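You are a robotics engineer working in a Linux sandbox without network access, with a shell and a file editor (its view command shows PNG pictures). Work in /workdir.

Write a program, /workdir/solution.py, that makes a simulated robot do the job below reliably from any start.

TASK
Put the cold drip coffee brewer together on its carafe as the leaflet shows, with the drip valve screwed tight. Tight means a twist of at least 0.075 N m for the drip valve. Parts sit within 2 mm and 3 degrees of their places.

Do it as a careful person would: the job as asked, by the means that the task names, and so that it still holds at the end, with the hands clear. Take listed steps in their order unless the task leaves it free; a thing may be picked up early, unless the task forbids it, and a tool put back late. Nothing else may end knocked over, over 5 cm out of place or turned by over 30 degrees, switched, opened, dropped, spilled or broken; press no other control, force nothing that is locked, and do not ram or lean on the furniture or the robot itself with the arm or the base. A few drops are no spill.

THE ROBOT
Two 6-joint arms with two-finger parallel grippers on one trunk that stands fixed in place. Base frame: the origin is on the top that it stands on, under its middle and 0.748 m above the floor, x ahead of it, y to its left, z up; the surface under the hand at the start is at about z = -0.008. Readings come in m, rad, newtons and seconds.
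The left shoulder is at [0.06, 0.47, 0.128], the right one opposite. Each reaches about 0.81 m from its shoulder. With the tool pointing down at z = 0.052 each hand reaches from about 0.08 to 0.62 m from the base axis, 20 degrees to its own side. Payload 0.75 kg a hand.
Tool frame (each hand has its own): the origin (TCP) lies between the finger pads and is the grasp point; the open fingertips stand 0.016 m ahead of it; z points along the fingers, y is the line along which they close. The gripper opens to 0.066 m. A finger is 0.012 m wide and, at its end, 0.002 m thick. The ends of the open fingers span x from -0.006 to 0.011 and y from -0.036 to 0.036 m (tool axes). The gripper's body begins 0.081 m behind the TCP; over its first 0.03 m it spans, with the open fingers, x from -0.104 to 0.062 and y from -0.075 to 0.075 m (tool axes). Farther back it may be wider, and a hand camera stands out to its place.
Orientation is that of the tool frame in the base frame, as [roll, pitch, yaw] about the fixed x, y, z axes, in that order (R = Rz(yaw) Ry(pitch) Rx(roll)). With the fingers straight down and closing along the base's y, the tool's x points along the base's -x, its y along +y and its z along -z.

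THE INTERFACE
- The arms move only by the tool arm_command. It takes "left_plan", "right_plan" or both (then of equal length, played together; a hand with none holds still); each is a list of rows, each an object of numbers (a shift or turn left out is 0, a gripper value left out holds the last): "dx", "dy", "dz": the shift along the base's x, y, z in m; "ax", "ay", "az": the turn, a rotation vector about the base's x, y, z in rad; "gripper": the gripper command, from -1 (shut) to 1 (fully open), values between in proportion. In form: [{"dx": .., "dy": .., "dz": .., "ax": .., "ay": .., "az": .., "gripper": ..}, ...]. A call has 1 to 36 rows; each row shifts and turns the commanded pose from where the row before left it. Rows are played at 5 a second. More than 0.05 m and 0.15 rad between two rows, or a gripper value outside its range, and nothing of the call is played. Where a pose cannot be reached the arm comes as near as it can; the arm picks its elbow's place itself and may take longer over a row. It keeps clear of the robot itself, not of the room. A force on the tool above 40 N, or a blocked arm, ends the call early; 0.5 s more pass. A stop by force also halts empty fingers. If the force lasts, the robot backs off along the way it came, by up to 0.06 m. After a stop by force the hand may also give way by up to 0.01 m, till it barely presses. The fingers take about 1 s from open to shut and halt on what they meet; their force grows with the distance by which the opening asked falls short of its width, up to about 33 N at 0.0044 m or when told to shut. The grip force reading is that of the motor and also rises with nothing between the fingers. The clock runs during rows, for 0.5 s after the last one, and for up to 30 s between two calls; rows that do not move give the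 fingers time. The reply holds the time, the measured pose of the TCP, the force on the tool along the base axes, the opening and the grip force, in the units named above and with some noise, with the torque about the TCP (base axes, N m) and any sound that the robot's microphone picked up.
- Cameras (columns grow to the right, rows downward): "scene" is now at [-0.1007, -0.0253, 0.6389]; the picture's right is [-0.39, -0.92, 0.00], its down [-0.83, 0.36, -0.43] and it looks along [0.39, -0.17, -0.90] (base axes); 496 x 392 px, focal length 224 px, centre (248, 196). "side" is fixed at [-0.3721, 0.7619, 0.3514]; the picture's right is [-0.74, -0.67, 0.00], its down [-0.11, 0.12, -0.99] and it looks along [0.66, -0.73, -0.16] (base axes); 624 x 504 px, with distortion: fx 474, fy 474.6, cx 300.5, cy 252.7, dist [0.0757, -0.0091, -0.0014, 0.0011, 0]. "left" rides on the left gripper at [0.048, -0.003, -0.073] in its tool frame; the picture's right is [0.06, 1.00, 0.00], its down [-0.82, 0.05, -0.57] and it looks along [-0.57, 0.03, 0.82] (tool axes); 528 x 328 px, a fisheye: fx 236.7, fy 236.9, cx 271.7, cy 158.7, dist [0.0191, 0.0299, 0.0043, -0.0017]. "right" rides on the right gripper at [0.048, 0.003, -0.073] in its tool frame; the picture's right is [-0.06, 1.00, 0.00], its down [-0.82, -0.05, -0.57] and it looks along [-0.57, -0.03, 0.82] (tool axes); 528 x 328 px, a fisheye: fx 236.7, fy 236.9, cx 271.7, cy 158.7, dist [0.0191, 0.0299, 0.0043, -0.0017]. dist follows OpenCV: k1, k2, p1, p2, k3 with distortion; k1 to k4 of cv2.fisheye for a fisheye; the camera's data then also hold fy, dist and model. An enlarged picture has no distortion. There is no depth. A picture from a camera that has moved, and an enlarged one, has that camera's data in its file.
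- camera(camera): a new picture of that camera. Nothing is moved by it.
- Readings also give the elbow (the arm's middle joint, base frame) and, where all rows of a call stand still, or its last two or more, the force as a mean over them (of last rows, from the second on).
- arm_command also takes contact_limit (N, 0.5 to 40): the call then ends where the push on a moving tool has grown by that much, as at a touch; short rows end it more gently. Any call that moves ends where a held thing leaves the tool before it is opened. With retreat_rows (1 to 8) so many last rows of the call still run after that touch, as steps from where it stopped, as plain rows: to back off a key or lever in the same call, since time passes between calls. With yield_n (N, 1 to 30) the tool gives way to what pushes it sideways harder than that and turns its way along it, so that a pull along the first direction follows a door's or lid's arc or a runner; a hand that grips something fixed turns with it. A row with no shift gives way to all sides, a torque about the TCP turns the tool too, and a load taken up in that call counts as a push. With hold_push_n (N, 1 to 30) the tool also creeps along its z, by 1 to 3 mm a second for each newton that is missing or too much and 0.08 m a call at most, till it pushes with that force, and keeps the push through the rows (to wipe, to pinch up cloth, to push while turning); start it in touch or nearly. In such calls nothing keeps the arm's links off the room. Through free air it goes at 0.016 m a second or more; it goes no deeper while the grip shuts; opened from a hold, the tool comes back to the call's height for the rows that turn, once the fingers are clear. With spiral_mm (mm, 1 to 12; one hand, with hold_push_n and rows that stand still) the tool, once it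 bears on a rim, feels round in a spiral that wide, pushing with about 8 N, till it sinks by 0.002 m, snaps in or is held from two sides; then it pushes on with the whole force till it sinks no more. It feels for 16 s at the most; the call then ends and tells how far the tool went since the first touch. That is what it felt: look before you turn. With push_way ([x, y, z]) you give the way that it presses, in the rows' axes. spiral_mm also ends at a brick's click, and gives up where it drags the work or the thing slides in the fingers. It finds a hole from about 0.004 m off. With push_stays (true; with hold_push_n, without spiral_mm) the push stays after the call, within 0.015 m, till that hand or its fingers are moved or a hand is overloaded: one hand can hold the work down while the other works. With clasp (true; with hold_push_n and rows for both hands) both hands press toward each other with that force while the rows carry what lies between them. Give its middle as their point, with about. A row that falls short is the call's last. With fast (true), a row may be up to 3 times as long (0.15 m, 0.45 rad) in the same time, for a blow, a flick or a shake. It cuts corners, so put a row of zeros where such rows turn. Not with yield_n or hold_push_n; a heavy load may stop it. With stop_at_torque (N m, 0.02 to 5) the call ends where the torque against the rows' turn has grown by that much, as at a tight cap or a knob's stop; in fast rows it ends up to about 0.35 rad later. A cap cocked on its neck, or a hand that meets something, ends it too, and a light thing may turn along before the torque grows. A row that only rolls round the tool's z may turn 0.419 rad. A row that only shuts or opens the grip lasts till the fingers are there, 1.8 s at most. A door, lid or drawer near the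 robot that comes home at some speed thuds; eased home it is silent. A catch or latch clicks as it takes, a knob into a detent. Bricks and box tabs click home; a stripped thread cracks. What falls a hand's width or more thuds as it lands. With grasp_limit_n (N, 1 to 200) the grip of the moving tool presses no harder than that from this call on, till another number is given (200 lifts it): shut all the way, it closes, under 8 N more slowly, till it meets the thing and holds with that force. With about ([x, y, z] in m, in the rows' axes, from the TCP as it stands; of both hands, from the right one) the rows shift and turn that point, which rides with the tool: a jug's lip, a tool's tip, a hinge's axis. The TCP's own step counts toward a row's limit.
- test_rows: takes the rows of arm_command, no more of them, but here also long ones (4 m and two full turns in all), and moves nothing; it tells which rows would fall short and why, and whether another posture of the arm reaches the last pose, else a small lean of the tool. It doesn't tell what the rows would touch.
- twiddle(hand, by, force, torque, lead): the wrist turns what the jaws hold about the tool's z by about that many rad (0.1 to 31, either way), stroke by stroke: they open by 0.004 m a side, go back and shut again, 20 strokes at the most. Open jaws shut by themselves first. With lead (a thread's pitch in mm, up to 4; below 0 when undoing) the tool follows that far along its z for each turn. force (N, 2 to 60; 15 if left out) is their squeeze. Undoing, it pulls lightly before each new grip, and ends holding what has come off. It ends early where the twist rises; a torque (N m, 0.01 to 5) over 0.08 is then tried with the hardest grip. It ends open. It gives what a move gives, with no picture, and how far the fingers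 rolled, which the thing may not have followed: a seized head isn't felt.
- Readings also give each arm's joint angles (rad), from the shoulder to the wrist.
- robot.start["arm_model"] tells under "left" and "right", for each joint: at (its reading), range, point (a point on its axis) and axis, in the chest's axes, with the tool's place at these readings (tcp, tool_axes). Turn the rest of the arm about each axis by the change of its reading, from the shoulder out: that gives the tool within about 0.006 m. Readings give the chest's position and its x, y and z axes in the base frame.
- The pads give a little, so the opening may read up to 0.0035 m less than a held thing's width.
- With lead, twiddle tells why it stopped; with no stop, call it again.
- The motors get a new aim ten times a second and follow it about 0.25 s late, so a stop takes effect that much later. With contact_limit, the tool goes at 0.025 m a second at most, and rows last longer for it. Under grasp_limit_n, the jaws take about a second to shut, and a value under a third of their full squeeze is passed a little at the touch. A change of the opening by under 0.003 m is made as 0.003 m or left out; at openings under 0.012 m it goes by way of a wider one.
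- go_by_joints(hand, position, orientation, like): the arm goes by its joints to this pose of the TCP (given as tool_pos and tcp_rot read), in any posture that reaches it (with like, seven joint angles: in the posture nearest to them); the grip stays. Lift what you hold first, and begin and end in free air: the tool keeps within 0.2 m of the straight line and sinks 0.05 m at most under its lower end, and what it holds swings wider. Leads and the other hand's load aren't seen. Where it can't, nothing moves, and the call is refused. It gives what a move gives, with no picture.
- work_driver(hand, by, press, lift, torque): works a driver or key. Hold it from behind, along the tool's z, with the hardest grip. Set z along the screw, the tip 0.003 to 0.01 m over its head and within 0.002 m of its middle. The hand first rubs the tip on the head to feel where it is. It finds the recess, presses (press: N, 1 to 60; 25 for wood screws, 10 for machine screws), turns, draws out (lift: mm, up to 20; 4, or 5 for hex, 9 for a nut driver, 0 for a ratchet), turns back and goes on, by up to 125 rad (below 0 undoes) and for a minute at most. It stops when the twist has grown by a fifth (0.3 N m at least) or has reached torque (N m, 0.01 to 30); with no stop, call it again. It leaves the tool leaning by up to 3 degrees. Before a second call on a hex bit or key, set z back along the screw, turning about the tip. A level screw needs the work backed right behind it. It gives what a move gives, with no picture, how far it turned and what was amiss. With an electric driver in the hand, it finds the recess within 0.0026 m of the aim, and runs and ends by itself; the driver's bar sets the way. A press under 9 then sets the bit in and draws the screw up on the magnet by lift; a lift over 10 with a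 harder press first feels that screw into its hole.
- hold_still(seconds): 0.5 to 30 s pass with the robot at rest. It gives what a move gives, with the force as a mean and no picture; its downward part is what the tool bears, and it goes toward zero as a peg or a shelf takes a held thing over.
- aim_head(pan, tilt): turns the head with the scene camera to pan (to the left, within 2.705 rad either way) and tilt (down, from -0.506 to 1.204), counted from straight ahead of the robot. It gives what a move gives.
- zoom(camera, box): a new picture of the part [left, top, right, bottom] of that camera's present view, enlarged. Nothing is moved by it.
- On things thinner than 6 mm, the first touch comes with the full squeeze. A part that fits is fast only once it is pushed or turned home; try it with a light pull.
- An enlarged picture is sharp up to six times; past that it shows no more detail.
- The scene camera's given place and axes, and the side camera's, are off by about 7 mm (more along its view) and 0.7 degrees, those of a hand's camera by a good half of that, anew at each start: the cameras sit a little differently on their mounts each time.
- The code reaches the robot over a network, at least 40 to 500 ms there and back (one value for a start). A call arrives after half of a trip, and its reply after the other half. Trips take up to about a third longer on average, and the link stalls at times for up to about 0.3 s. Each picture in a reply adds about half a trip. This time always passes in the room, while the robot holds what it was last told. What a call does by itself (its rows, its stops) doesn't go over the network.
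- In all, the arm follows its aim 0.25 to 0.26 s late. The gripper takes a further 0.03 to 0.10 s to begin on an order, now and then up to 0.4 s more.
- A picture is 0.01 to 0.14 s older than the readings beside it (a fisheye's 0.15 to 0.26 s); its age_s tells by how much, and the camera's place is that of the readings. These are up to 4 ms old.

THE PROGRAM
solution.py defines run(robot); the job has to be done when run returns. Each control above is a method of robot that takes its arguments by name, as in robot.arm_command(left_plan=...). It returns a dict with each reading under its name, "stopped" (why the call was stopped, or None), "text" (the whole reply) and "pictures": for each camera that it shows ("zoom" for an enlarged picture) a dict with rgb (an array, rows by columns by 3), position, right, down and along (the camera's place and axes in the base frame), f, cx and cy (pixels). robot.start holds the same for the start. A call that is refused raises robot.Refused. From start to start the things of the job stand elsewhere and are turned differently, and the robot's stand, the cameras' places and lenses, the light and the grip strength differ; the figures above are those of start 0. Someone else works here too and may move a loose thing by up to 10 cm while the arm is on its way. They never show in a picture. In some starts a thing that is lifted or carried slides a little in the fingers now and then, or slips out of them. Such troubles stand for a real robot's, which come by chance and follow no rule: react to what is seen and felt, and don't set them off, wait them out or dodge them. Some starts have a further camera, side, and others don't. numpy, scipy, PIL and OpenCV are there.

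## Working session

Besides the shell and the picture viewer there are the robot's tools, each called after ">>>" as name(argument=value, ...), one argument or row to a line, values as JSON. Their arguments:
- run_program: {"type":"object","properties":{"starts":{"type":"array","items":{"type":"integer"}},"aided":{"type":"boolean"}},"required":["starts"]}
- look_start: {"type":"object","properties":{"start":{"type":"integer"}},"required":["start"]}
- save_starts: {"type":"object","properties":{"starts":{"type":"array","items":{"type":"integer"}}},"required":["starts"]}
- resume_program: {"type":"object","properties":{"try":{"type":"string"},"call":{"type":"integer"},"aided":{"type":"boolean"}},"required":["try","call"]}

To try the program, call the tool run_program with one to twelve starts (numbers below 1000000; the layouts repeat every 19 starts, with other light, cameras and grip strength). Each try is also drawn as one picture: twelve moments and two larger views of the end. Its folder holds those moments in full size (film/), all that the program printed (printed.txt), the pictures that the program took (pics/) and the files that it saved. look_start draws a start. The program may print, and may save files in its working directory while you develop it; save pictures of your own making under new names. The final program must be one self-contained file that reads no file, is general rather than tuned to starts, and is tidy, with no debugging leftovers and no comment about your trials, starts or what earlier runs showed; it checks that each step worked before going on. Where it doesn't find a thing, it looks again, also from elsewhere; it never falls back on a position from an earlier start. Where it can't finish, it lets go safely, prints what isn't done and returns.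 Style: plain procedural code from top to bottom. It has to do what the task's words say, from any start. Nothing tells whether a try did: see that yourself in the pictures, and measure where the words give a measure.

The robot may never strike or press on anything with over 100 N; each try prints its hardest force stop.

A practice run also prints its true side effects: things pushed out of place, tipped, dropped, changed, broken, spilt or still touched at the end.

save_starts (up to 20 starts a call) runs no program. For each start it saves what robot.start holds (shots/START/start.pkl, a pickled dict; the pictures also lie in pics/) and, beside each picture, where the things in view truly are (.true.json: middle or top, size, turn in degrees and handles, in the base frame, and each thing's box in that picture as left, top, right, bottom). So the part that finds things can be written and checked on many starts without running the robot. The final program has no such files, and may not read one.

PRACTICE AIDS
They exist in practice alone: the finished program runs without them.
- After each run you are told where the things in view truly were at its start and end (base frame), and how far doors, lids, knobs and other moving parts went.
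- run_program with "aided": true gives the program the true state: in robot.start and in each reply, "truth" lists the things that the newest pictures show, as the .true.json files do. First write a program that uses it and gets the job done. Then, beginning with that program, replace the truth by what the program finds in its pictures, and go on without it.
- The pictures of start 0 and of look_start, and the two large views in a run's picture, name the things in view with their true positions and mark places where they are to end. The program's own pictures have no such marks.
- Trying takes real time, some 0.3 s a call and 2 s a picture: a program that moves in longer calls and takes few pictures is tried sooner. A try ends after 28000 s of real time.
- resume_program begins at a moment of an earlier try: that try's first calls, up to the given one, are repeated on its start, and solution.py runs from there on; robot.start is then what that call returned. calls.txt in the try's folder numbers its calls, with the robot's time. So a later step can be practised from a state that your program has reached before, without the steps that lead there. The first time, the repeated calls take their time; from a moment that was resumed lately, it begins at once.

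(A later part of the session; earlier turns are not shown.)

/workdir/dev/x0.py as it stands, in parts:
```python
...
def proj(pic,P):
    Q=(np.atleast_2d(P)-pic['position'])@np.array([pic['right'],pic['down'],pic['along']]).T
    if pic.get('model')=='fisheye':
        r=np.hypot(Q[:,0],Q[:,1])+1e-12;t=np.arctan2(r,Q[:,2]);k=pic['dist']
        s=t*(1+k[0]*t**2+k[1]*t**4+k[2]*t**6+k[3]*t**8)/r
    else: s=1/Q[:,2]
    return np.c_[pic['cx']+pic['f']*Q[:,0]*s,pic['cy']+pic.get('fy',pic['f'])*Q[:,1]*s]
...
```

>>> run_program(
  starts=[6,7,4],
  aided=true,
)

```text
start 6: the program ran to its end; ended at 76 s after 92 calls; force stops 0; side effects: none; picture: runs/004_start6/film.png
truly, at the start (base frame, m): glass carafe middle [0.28, -0.02, 0.037], turned 92.0 degrees; wooden collar middle [0.41, 0.118, 0.006], turned 136.0 degrees; grounds basket middle [0.376, -0.04, 0.02], turned -84.0 degrees; mesh filter middle [0.192, 0.047, 0.014], turned 167.0 degrees; drip spreader middle [0.218, 0.155, 0.003], turned -177.0 degrees; drip tank middle [0.324, -0.161, 0.047], turned -169.0 degrees; wooden tank lid middle [0.203, -0.156, 0.007], turned -2.0 degrees; drip valve middle [0.412, -0.267, 0.05], turned 84.0 degrees; ball top middle [0.386, 0.299, 0.019], turned 90.0 degrees; valve stand middle [0.413, -0.267, 0.017], turned -96.0 degrees; small orange button middle [0.297, 0.306, 0.007], turned 90.0 degrees; small black button middle [0.236, 0.306, 0.007], turned 90.0 degrees; brewer leaflet middle [0.591, -0.058, 0.127], turned -91.0 degrees; dust washer middle [0.386, 0.365, 0.015], turned 90.0 degrees; small black button middle [0.297, 0.367, 0.007], turned 90.0 degrees; peg board middle [0.386, 0.363, 0.007], turned -90.0 degrees
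truly, at the end (base frame, m): glass carafe middle [0.28, -0.02, 0.037], turned 92.0 degrees; wooden collar middle [0.41, 0.118, 0.006], turned 136.0 degrees; grounds basket middle [0.376, -0.04, 0.02], turned -84.0 degrees; mesh filter middle [0.192, 0.047, 0.014], turned 167.0 degrees; drip spreader middle [0.218, 0.155, 0.003], turned -177.0 degrees; drip tank middle [0.324, -0.161, 0.047], turned -169.0 degrees; wooden tank lid middle [0.203, -0.156, 0.007], turned -2.0 degrees; drip valve middle [0.412, -0.267, 0.05], turned 84.0 degrees; small black button middle [0.236, 0.428, 0.007], turned 90.0 degrees; small black button middle [0.297, 0.428, 0.007], turned 90.0 degrees; small orange button middle [0.236, 0.367, 0.007], turned 90.0 degrees; small black button middle [0.297, 0.367, 0.007], turned 90.0 degrees; shaft sleeve middle [0.386, 0.423, 0.017], turned 90.0 degrees; small black button middle [0.236, 0.306, 0.007], turned 90.0 degrees; small orange button middle [0.297, 0.306, 0.007], turned 90.0 degrees; dust washer middle [0.386, 0.365, 0.015], turned 90.0 degrees
[2.0, 1.3, 4.4] [-0.19, 0.27, 0.0] gap 0.066 None 38.0
right cmd [ 0.324 -0.161  0.18 ] err [ 0.7 -1.1 -9.2] [-0.1  1.4  0. ] F [-4.3, -6.5, -7.0] [0.28, -0.17, 0.03] gap 0.066 None 39.2
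right cmd [ 0.1616 -0.247   0.135 ] err [ 0.5 -1.4  2.1] [-0.2  1.3  0.2] F [6.1, 8.5, 4.6] [-0.34, 0.24, -0.01] gap 0.066 None 41.2
right cmd [ 0.203 -0.156  0.15 ] err [-1.1 -4.4  2. ] [ 0.   1.4 -0.4] F [-4.0, -12.1, -5.9] [0.39, -0.08, -0.05] gap 0.066 None 43.3
right cmd [ 0.203 -0.156  0.06 ] err [-0.5 -1.6  5.3] [0.6 0.7 0.2] F [-0.5, -2.1, 3.3] [-0.05, 0.05, 0.04] gap 0.066 None 45.3
right cmd [ 0.203 -0.156  0.18 ] err [ -0.6  -1.  -11.3] [-1.   1.6  0.2] F [1.0, -0.9, -7.8] [0.27, -0.02, 0.02] gap 0.066 None 46.9
right cmd [ 0.3254 -0.317   0.135 ] err [-2.1  0.2 -0.7] [0.2 1.3 0.4] F [10.1, 6.6, 3.4] [-0.27, 0.3, 0.0] gap 0.066 None 49.1
right cmd [ 0.412 -0.267  0.15 ] err [-1.6 -2.2  0.3] [ 0.9  1.2 -0.3] F [-13.8, -7.5, -5.2] [0.26, -0.33, -0.09] gap 0.066 None 51.2
right cmd [ 0.412 -0.267  0.141] err [ 0.2 -0.6  4. ] [1.  0.4 0.4] F [5.0, 2.1, 6.4] [-0.32, 0.3, 0.05] gap 0.066 None 53.2
right cmd [ 0.412 -0.267  0.18 ] err [ 0.  -0.1 -8.1] [0.3 1.4 0.4] F [-6.3, -2.2, -7.6] [0.1, -0.32, 0.08] gap 0.066 None 54.3
right cmd [ 0.2  -0.42  0.25] err [4.4 0.3 8.2] [ 0.8 -0.   0.4] F [7.8, 4.2, 6.7] [0.23, -0.33, 0.01] gap 0.066 None 56.7
left cmd [0.3395 0.1889 0.135 ] err [-3.8  3.7  1.9] [-0.4  1.1  0.1] F [-8.6, 9.3, -2.3] [0.25, 0.29, -0.02] gap 0.066 None 59.1
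left cmd [0.41  0.118 0.15 ] err [-2.3  1.2 -0.1] [-0.4 -0.1 -0.4] F [-14.4, 14.9, -7.1] [-0.23, -0.29, -0.02] gap 0.066 None 61.3
left cmd [0.41  0.118 0.057] err [-2.1  0.8  4.7] [-0.8  0.6 -0.1] F [1.7, -3.8, 6.0] [0.34, 0.19, -0.01] gap 0.066 None 63.3
left cmd [0.41  0.118 0.18 ] err [ -1.4   1.  -20. ] [ 1.   2.6 -0.2] F [-0.4, 0.8, -7.5] [-0.17, -0.28, -0.01] gap 0.066 None 65.0
left cmd [0.1732 0.2444 0.135 ] err [-1.   2.2  1.1] [ 0.3  1.1 -0.3] F [7.2, -9.7, 2.9] [0.3, 0.24, 0.0] gap 0.066 None 67.4
left cmd [0.218 0.155 0.15 ] err [-1.3  2.4  3. ] [-0.4  0.2 -0.4] F [-6.5, 11.1, -4.3] [-0.26, -0.22, -0.06] gap 0.066 None 69.6
left cmd [0.218 0.155 0.051] err [0.4 0.1 9. ] [-1.   0.5  0.1] F [1.0, -2.0, 6.1] [0.4, 0.1, -0.03] gap 0.066 None 71.5
left cmd [0.218 0.155 0.18 ] err [-0.2  2.1 -8.5] [0.9 1.7 0.1] F [0.6, 0.0, -8.6] [-0.29, -0.15, -0.04] gap 0.066 None 73.3
left cmd [0.25 0.42 0.25] err [ 1.   0.1 -0.6] [-0.7  1.1 -0.1] F [2.5, -2.9, -6.4] [-0.03, -0.42, 0.02] gap 0.066 None 75.7

start 7: the program ran to its end; ended at 99 s after 92 calls; force stops 0; side effects: none; picture: runs/004_start7/film.png
truly, at the start (base frame, m): glass carafe middle [0.329, 0.099, 0.042], turned 127.0 degrees; wooden collar middle [0.288, -0.154, 0.011], turned 127.0 degrees; grounds basket middle [0.429, -0.164, 0.026], turned 61.0 degrees; mesh filter middle [0.269, -0.03, 0.02], turned 115.0 degrees; drip spreader middle [0.392, -0.04, 0.008], turned 121.0 degrees; drip tank middle [0.412, -0.257, 0.053], turned 89.0 degrees; wooden tank lid middle [0.146, -0.078, 0.013], turned -162.0 degrees; drip valve middle [0.323, -0.265, 0.055], turned 116.0 degrees; valve stand middle [0.324, -0.265, 0.022], turned -64.0 degrees; small orange button middle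 [0.289, 0.307, 0.012], turned 91.0 degrees; small black button middle [0.228, 0.307, 0.012], turned 91.0 degrees; brewer leaflet middle [0.599, -0.04, 0.132], turned -90.0 degrees; ball top middle [0.378, 0.302, 0.024], turned 91.0 degrees; small black button middle [0.288, 0.368, 0.012], turned 91.0 degrees; small orange button middle [0.227, 0.368, 0.012], turned 91.0 degrees; dust washer middle [0.377, 0.368, 0.021], turned 91.0 degrees
truly, at the end (base frame, m): glass carafe middle [0.329, 0.099, 0.042], turned 127.0 degrees; wooden collar middle [0.288, -0.154, 0.011], turned 127.0 degrees; grounds basket middle [0.429, -0.164, 0.026], turned 61.0 degrees; mesh filter middle [0.269, -0.03, 0.02], turned 115.0 degrees; drip spreader middle [0.392, -0.04, 0.008], turned 121.0 degrees; drip tank middle [0.412, -0.257, 0.053], turned 89.0 degrees; wooden tank lid middle [0.146, -0.078, 0.013], turned -162.0 degrees; drip valve middle [0.323, -0.265, 0.055], turned 116.0 degrees; small black button middle [0.226, 0.429, 0.012], turned 91.0 degrees; small black button middle [0.287, 0.429, 0.012], turned 91.0 degrees; small orange button middle [0.227, 0.368, 0.012], turned 91.0 degrees; small black button middle [0.288, 0.368, 0.012], turned 91.0 degrees; shaft sleeve middle [0.376, 0.426, 0.022], turned 91.0 degrees; small black button middle [0.228, 0.307, 0.012], turned 91.0 degrees; small orange button middle [0.289, 0.307, 0.012], turned 91.0 degrees; dust washer middle [0.377, 0.368, 0.021], turned 91.0 degrees
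, 5.2] [-0.28, 0.3, 0.03] gap 0.066 None 49.9
right cmd [ 0.392 -0.04   0.18 ] err [-0.1  0.6 -1.4] [0.6 0.6 0.2] F [-16.5, -21.8, -9.0] [0.29, -0.13, 0.04] gap 0.066 None 52.5
right cmd [ 0.3264 -0.3088  0.135 ] err [-1.4  1.1 -2.5] [0.2 1.  0.4] F [9.2, 7.8, 2.9] [-0.27, 0.31, -0.02] gap 0.066 None 55.3
right cmd [ 0.412 -0.257  0.15 ] err [-2.8 -4.2  0.7] [ 0.7  0.9 -0.3] F [-12.0, -7.8, -5.1] [0.23, -0.31, -0.07] gap 0.066 None 58.3
right cmd [ 0.412 -0.257  0.146] err [-0.7 -1.3  2.3] [0.8 0.2 0. ] F [5.4, 2.5, 5.2] [-0.19, 0.36, 0.04] gap 0.066 None 60.8
right cmd [ 0.412 -0.257  0.18 ] err [-0.7 -0.9 -7.9] [0.2 1.2 0. ] F [-4.8, -4.1, -6.5] [0.26, -0.26, -0.02] gap 0.066 None 62.7
right cmd [ 0.1246 -0.1757  0.135 ] err [ 0.7 -1.   1.2] [-0.6  0.8 -0.1] F [4.5, 11.4, 3.0] [-0.37, 0.2, 0.01] gap 0.066 None 65.5
right cmd [ 0.146 -0.078  0.15 ] err [-2.  -3.5  1.1] [ 0.   1.4 -0.6] F [-2.8, -13.8, -5.2] [0.46, -0.02, -0.05] gap 0.066 None 68.5
right cmd [ 0.146 -0.078  0.066] err [-0.8  2.5  4.3] [0.5 1.  0. ] F [0.5, -0.9, 4.0] [-0.13, 0.09, 0.02] gap 0.066 None 70.9
right cmd [ 0.146 -0.078  0.18 ] err [ -2.3  -0.7 -14. ] [-1.6  1.6  0.3] F [1.1, -1.5, -7.5] [0.33, 0.03, 0.04] gap 0.066 None 73.3
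right cmd [ 0.2441 -0.3265  0.135 ] err [-3.4  2.2  1.1] [0.3 0.7 0.3] F [7.1, 8.3, 3.8] [-0.31, 0.25, 0.0] gap 0.066 None 75.9
right cmd [ 0.323 -0.265  0.15 ] err [-5.  -1.5  1.9] [ 0.8  0.9 -0.9] F [-9.4, -7.6, -5.4] [0.32, -0.28, -0.06] gap 0.066 None 78.8
right cmd [ 0.323 -0.265  0.147] err [-2.2 -0.3  3.7] [1.  0.2 0.4] F [0.1, -0.3, 3.6] [-0.3, 0.29, 0.03] gap 0.066 None 81.3
right cmd [ 0.323 -0.265  0.18 ] err [-3.1 -0.3 -6.3] [0.1 1.6 0.1] F [-1.1, 0.5, -8.4] [0.24, -0.31, 0.01] gap 0.066 None 83.3
right cmd [ 0.2  -0.42  0.25] err [ 0.5 -0.7  6.1] [ 0.8 -0.2 -0.3] F [7.5, 5.3, 5.3] [0.08, -0.4, -0.01] gap 0.066 None 85.8
left cmd [0.2703 0.18   0.135 ] err [-3.2  4.5  1.9] [ 0.1  1.1 -0.1] F [-6.5, 9.6, -1.2] [0.29, 0.3, 0.0] gap 0.066 None 88.4
left cmd [0.329 0.099 0.15 ] err [-1.4  4.  -0.3] [-0.5  0.1 -0.1] F [-9.6, 13.7, -5.5] [-0.25, -0.29, -0.06] gap 0.066 None 91.3
left cmd [0.329 0.099 0.125] err [-1.4  1.9  4. ] [-0.7  0.5  0.2] F [0.0, 1.4, 3.5] [-0.03, 0.15, 0.06] gap 0.066 None 93.8
left cmd [0.329 0.099 0.18 ] err [-1.4  1.1 -8.2] [ 0.5  1.4 -0.1] F [-5.0, 7.5, -6.7] [-0.32, -0.12, -0.03] gap 0.066 None 96.0
left cmd [0.25 0.42 0.25] err [ 3.7 -1.3  2. ] [-0.8  0.4  0.2] F [11.0, -3.9, 5.0] [-0.12, -0.34, 0.03] gap 0.066 None 99.0

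start 4: the program ran to its end; ended at 90 s after 92 calls; force stops 0; side effects: none; picture: runs/004_start4/film.png
truly, at the start (base frame, m): glass carafe middle [0.221, -0.065, 0.04], turned 18.0 degrees; wooden collar middle [0.174, -0.255, 0.009], turned -137.0 degrees; grounds basket middle [0.143, 0.062, 0.024], turned 151.0 degrees; mesh filter middle [0.406, 0.012, 0.018], turned -133.0 degrees; drip spreader middle [0.255, 0.05, 0.006], turned 111.0 degrees; drip tank middle [0.351, -0.084, 0.051], turned -13.0 degrees; wooden tank lid middle [0.409, -0.288, 0.011], turned 93.0 degrees; drip valve middle [0.284, -0.271, 0.053], turned 92.0 degrees; valve stand middle [0.285, -0.271, 0.02], turned -88.0 degrees; brewer leaflet middle [0.561, 0.014, 0.13], turned -97.0 degrees; ball top middle [0.392, 0.287, 0.022], turned 87.0 degrees; small orange button middle [0.304, 0.299, 0.01], turned 87.0 degrees; small black button middle [0.243, 0.302, 0.01], turned 87.0 degrees; tea set leaflet middle [0.4, -0.601, 0.13], turned -93.0 degrees; small black button middle [0.307, 0.36, 0.01], turned 87.0 degrees; dust washer middle [0.396, 0.353, 0.019], turned 87.0 degrees
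truly, at the end (base frame, m): glass carafe middle [0.221, -0.065, 0.04], turned 18.0 degrees; wooden collar middle [0.174, -0.255, 0.009], turned -137.0 degrees; grounds basket middle [0.143, 0.062, 0.024], turned 151.0 degrees; mesh filter middle [0.406, 0.012, 0.018], turned -133.0 degrees; drip spreader middle [0.255, 0.05, 0.006], turned 111.0 degrees; drip tank middle [0.351, -0.084, 0.051], turned -13.0 degrees; wooden tank lid middle [0.409, -0.288, 0.011], turned 93.0 degrees; drip valve middle [0.284, -0.271, 0.053], turned 92.0 degrees; small black button middle [0.25, 0.424, 0.01], turned 87.0 degrees; small orange button middle [0.246, 0.363, 0.01], turned 87.0 degrees; small black button middle [0.31, 0.421, 0.01], turned 87.0 degrees; small black button middle [0.307, 0.36, 0.01], turned 87.0 degrees; small black button middle [0.243, 0.302, 0.01], turned 87.0 degrees; small orange button middle [0.304, 0.299, 0.01], turned 87.0 degrees; shaft sleeve middle [0.399, 0.411, 0.02], turned 87.0 degrees; dust washer middle [0.396, 0.353, 0.019], turned 87.0 degrees
p 0.066 None 45.1
right cmd [0.255 0.05  0.18 ] err [-1.9 -2.  -7.8] [-0.   0.5  0. ] F [-5.1, -16.1, -4.3] [0.3, -0.05, 0.1] gap 0.066 None 47.4
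right cmd [ 0.2908 -0.1639  0.135 ] err [ -2.   -0.1 -13.5] [-1.   1.1  0.2] F [7.7, 13.6, 1.1] [-0.33, 0.21, -0.04] gap 0.066 None 50.0
right cmd [ 0.351 -0.084  0.15 ] err [-2.4 -3.4 -8.4] [ 0.   1.1 -0.5] F [-13.0, -17.0, -7.2] [0.35, -0.15, -0.04] gap 0.066 None 52.5
right cmd [ 0.351 -0.084  0.144] err [-1.2 -1.5 -4. ] [0.4 0.3 0.1] F [3.2, 3.9, 5.1] [-0.23, 0.22, 0.03] gap 0.066 None 54.7
right cmd [ 0.351 -0.084  0.18 ] err [ -1.8  -2.3 -11.8] [-0.3  0.8 -0. ] F [-9.9, -14.5, -7.4] [0.3, -0.14, 0.04] gap 0.066 None 56.3
right cmd [ 0.3203 -0.3342  0.135 ] err [-3.1  1.5 -6.8] [-0.  1.  0.] F [11.2, 7.2, 2.4] [-0.27, 0.31, -0.01] gap 0.066 None 58.8
right cmd [ 0.409 -0.288  0.15 ] err [-4.2 -2.6 -3.3] [ 0.7  0.8 -0.7] F [-13.8, -7.1, -5.2] [0.26, -0.3, -0.09] gap 0.066 None 61.3
right cmd [ 0.409 -0.288  0.064] err [-0.6 -2.2  1.1] [ 0.6 -0.3  0.2] F [2.6, 1.1, 7.3] [-0.08, 0.36, 0.01] gap 0.066 None 63.6
right cmd [ 0.409 -0.288  0.18 ] err [ -3.2  -1.9 -17.5] [-0.5  1.8  0.3] F [-0.9, -2.0, -9.6] [0.19, -0.2, 0.02] gap 0.066 None 65.5
right cmd [ 0.2092 -0.3374  0.135 ] err [-2.9 -0.2 -1.8] [0.1 0.7 0. ] F [9.9, 4.7, 4.8] [-0.21, 0.31, 0.02] gap 0.066 None 67.9
right cmd [ 0.284 -0.271  0.15 ] err [-5.  -2.6 -3. ] [ 0.4  0.8 -0.7] F [-8.4, -8.4, -6.3] [0.25, -0.18, -0.07] gap 0.066 None 70.5
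right cmd [ 0.284 -0.271  0.145] err [-1.4 -0.9 -0.7] [ 0.7 -0.1 -0.1] F [1.5, 1.6, 5.3] [0.01, 0.03, 0.04] gap 0.066 None 72.8
right cmd [ 0.284 -0.271  0.18 ] err [ -3.   -2.1 -14.2] [-0.8  1.6 -0.1] F [0.2, 0.5, -8.1] [0.22, -0.2, 0.02] gap 0.066 None 74.4
right cmd [ 0.2  -0.42  0.25] err [ 1.4  1.8 -2.7] [0.5 0.2 0.1] F [7.9, 5.7, 5.2] [0.07, -0.38, -0.06] gap 0.066 None 76.5
left cmd [0.3457 0.0918 0.135 ] err [-4.2  5.8  4.3] [-0.3  1.4  0.2] F [-7.8, 12.7, -3.3] [0.38, 0.23, 0.03] gap 0.066 None 79.7
left cmd [0.406 0.012 0.15 ] err [-3.3  9.2  0. ] [-0.7 -0.  -1.7] F [-10.6, 15.4, -3.5] [-0.16, -0.23, 0.05] gap 0.066 None 81.9
left cmd [0.406 0.012 0.078] err [ -5.9   8.8 -18. ] [ 0.2  1.9 -1.2] F [19.5, -26.7, 1.5] [0.39, 0.14, -0.01] gap 0.066 None 84.2
left cmd [0.406 0.012 0.18 ] err [ -4.6   8.3 -24. ] [-1.6  0.4 -1.7] F [-3.5, 3.3, 1.0] [-0.26, -0.31, 0.05] gap 0.066 None 86.2
left cmd [0.25 0.42 0.25] err [ -3.9   6.9 -20.3] [-1.5 -0.5 -1.7] F [9.0, -3.9, 5.1] [-0.01, -0.43, 0.05] gap 0.066 None 90.0
```

```bash
cd /workdir && cat > dev/util.py <<'E'
import pickle,cv2,numpy as np,glob
N=['glass carafe','wooden collar','grounds basket','mesh filter','drip spreader','drip tank','wooden tank lid','drip valve']
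def load(p): return pickle.load(open(f'/workdir/runs/{p}/log.pkl','rb'))
def sheet(ims,cols,name='/workdir/m0.png',size=None):
    if size: ims=[cv2.resize(i,None,fx=size/max(i.shape[:2]),fy=size/max(i.shape[:2]),interpolation=cv2.INTER_AREA if size<max(i.shape[:2]) else cv2.INTER_CUBIC) for i in ims]
    H=max(i.shape[0] for i in ims);W=max(i.shape[1] for i in ims);rows=-(-len(ims)//cols)
    o=np.zeros((rows*H,cols*W,3),np.uint8)
    for k,i in enumerate(ims):
        if i.ndim==2: i=np.dstack([i]*3)
        o[k//cols*H:k//cols*H+i.shape[0],k%cols*W:k%cols*W+i.shape[1]]=i
    cv2.imwrite(name,o[:,:,::-1])
E
cd dev; python3 -c "
from util import *
L=load('004_start6')
Z={}
for n,k,o,t in L:
    if n=='zoom' and k['camera'] in('left','right'): Z.setdefault(t,[]).append(o['pictures']['zoom'])
sheet([Z[n][0]['rgb'] for n in N],3)
sheet([Z[n][1]['rgb'] for n in N],3,'/workdir/m1.png')
print([[z['f'] for z in Z[n]] for n in N])
"
```

```text
[[936.2, 562.1], [1070.3, 497.7], [1540.2, 870.9], [1969.7, 1185.5], [1835.6, 921.9], [700.1, 494.8], [1426.5, 718.3], [724.9, 503.1]]
```

View /workdir/m0.png

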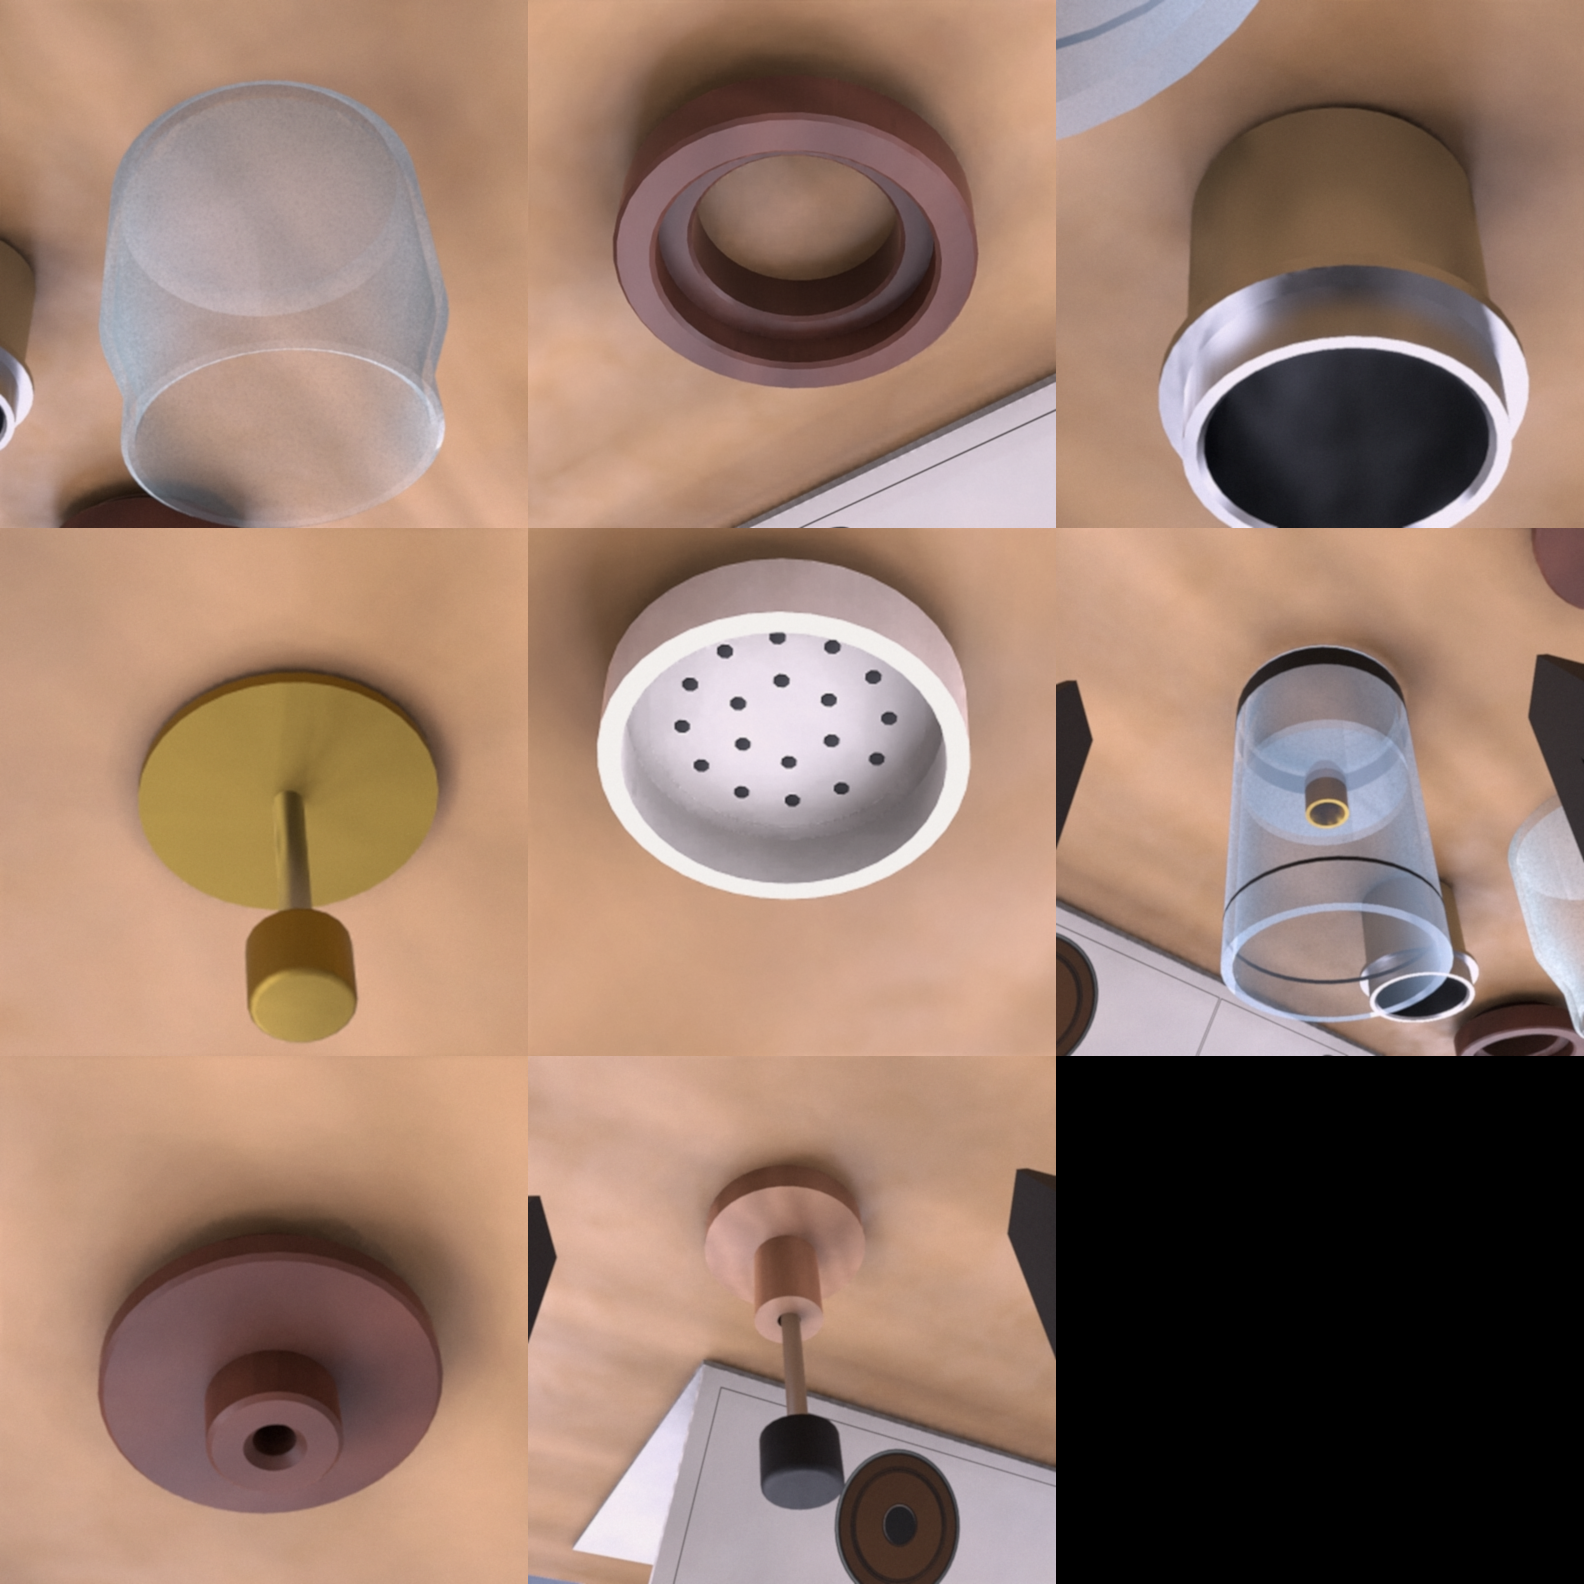

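View /workdir/m1.png

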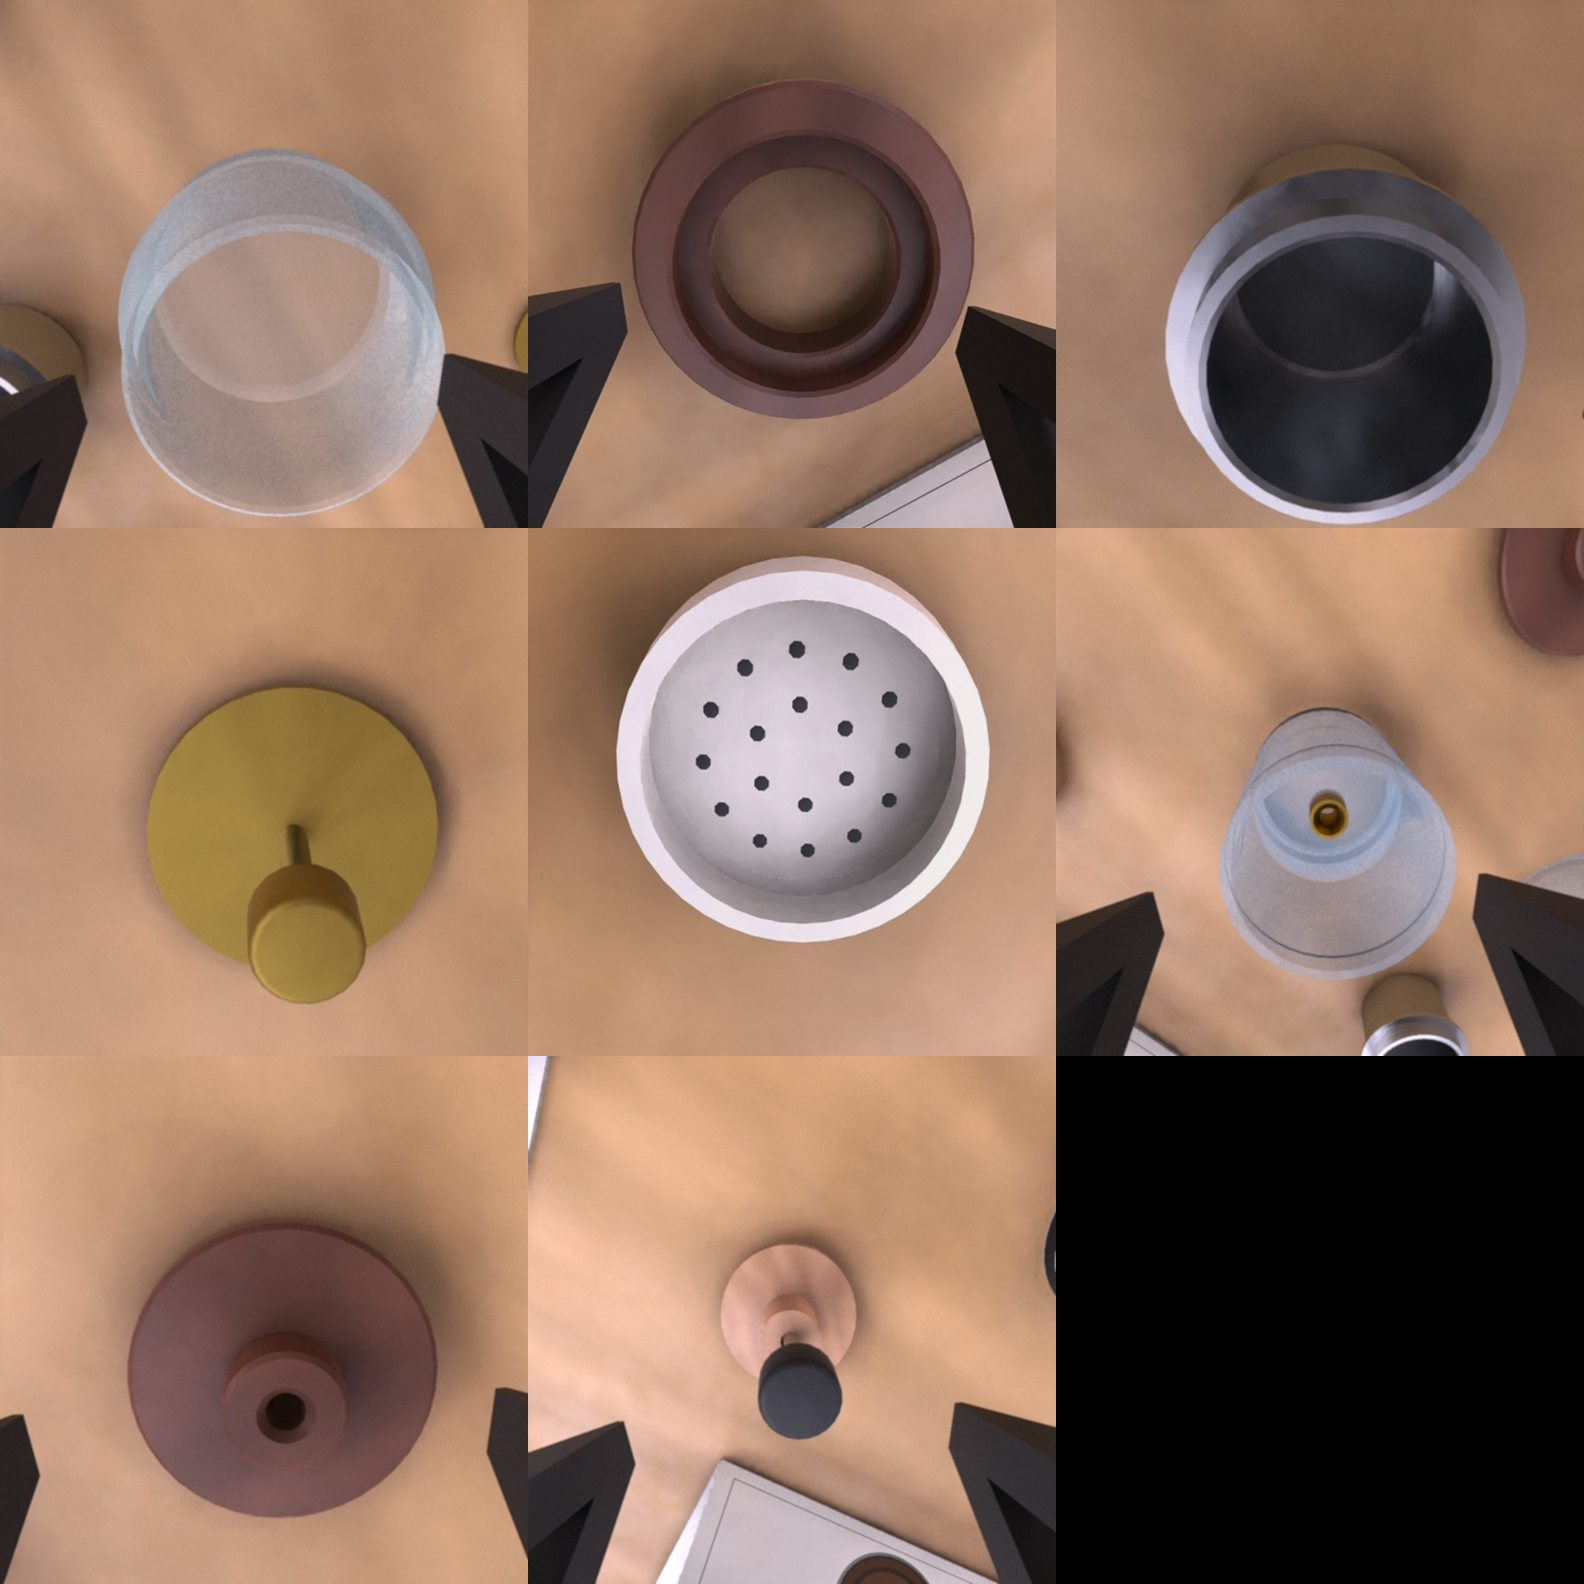

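```bash
cd /workdir/dev; python3 -c "
from util import *
from x0 import proj
ims={}
for run in ['004_start6','004_start7','004_start4']:
  L=load(run);T={t['name']:t for t in L[0][2]['truth']}
  for n,k,o,t in L:
    if n=='zoom' and k['camera']=='side':
        p=o['pictures']['zoom'];c=np.array(T[t]['centre']);c[2]=T[t]['foot_top_z'][0]
        d=c-p['position'];r=np.cross(d,[0,0,1]);r/=np.linalg.norm(r)
        a,b=np.meshgrid(np.arange(-260,260)*.00025,np.arange(460,-60,-1)*.00025)
        uv=proj(p,c+a.reshape(-1,1)*r+b.reshape(-1,1)*[0,0,1]).reshape(520,520,2).astype('f4')
        ims[run,t]=cv2.remap(p['rgb'],uv,None,cv2.INTER_CUBIC)
sheet([ims['004_start7',N[0]],ims['004_start6',N[1]],ims['004_start4',N[2]],ims['004_start6',N[3]],ims['004_start6',N[4]],ims['004_start4',N[5]],ims['004_start7',N[6]],ims['004_start6',N[7]],ims['004_start6',N[0]]],3)
"
```

```text
(no output)
```

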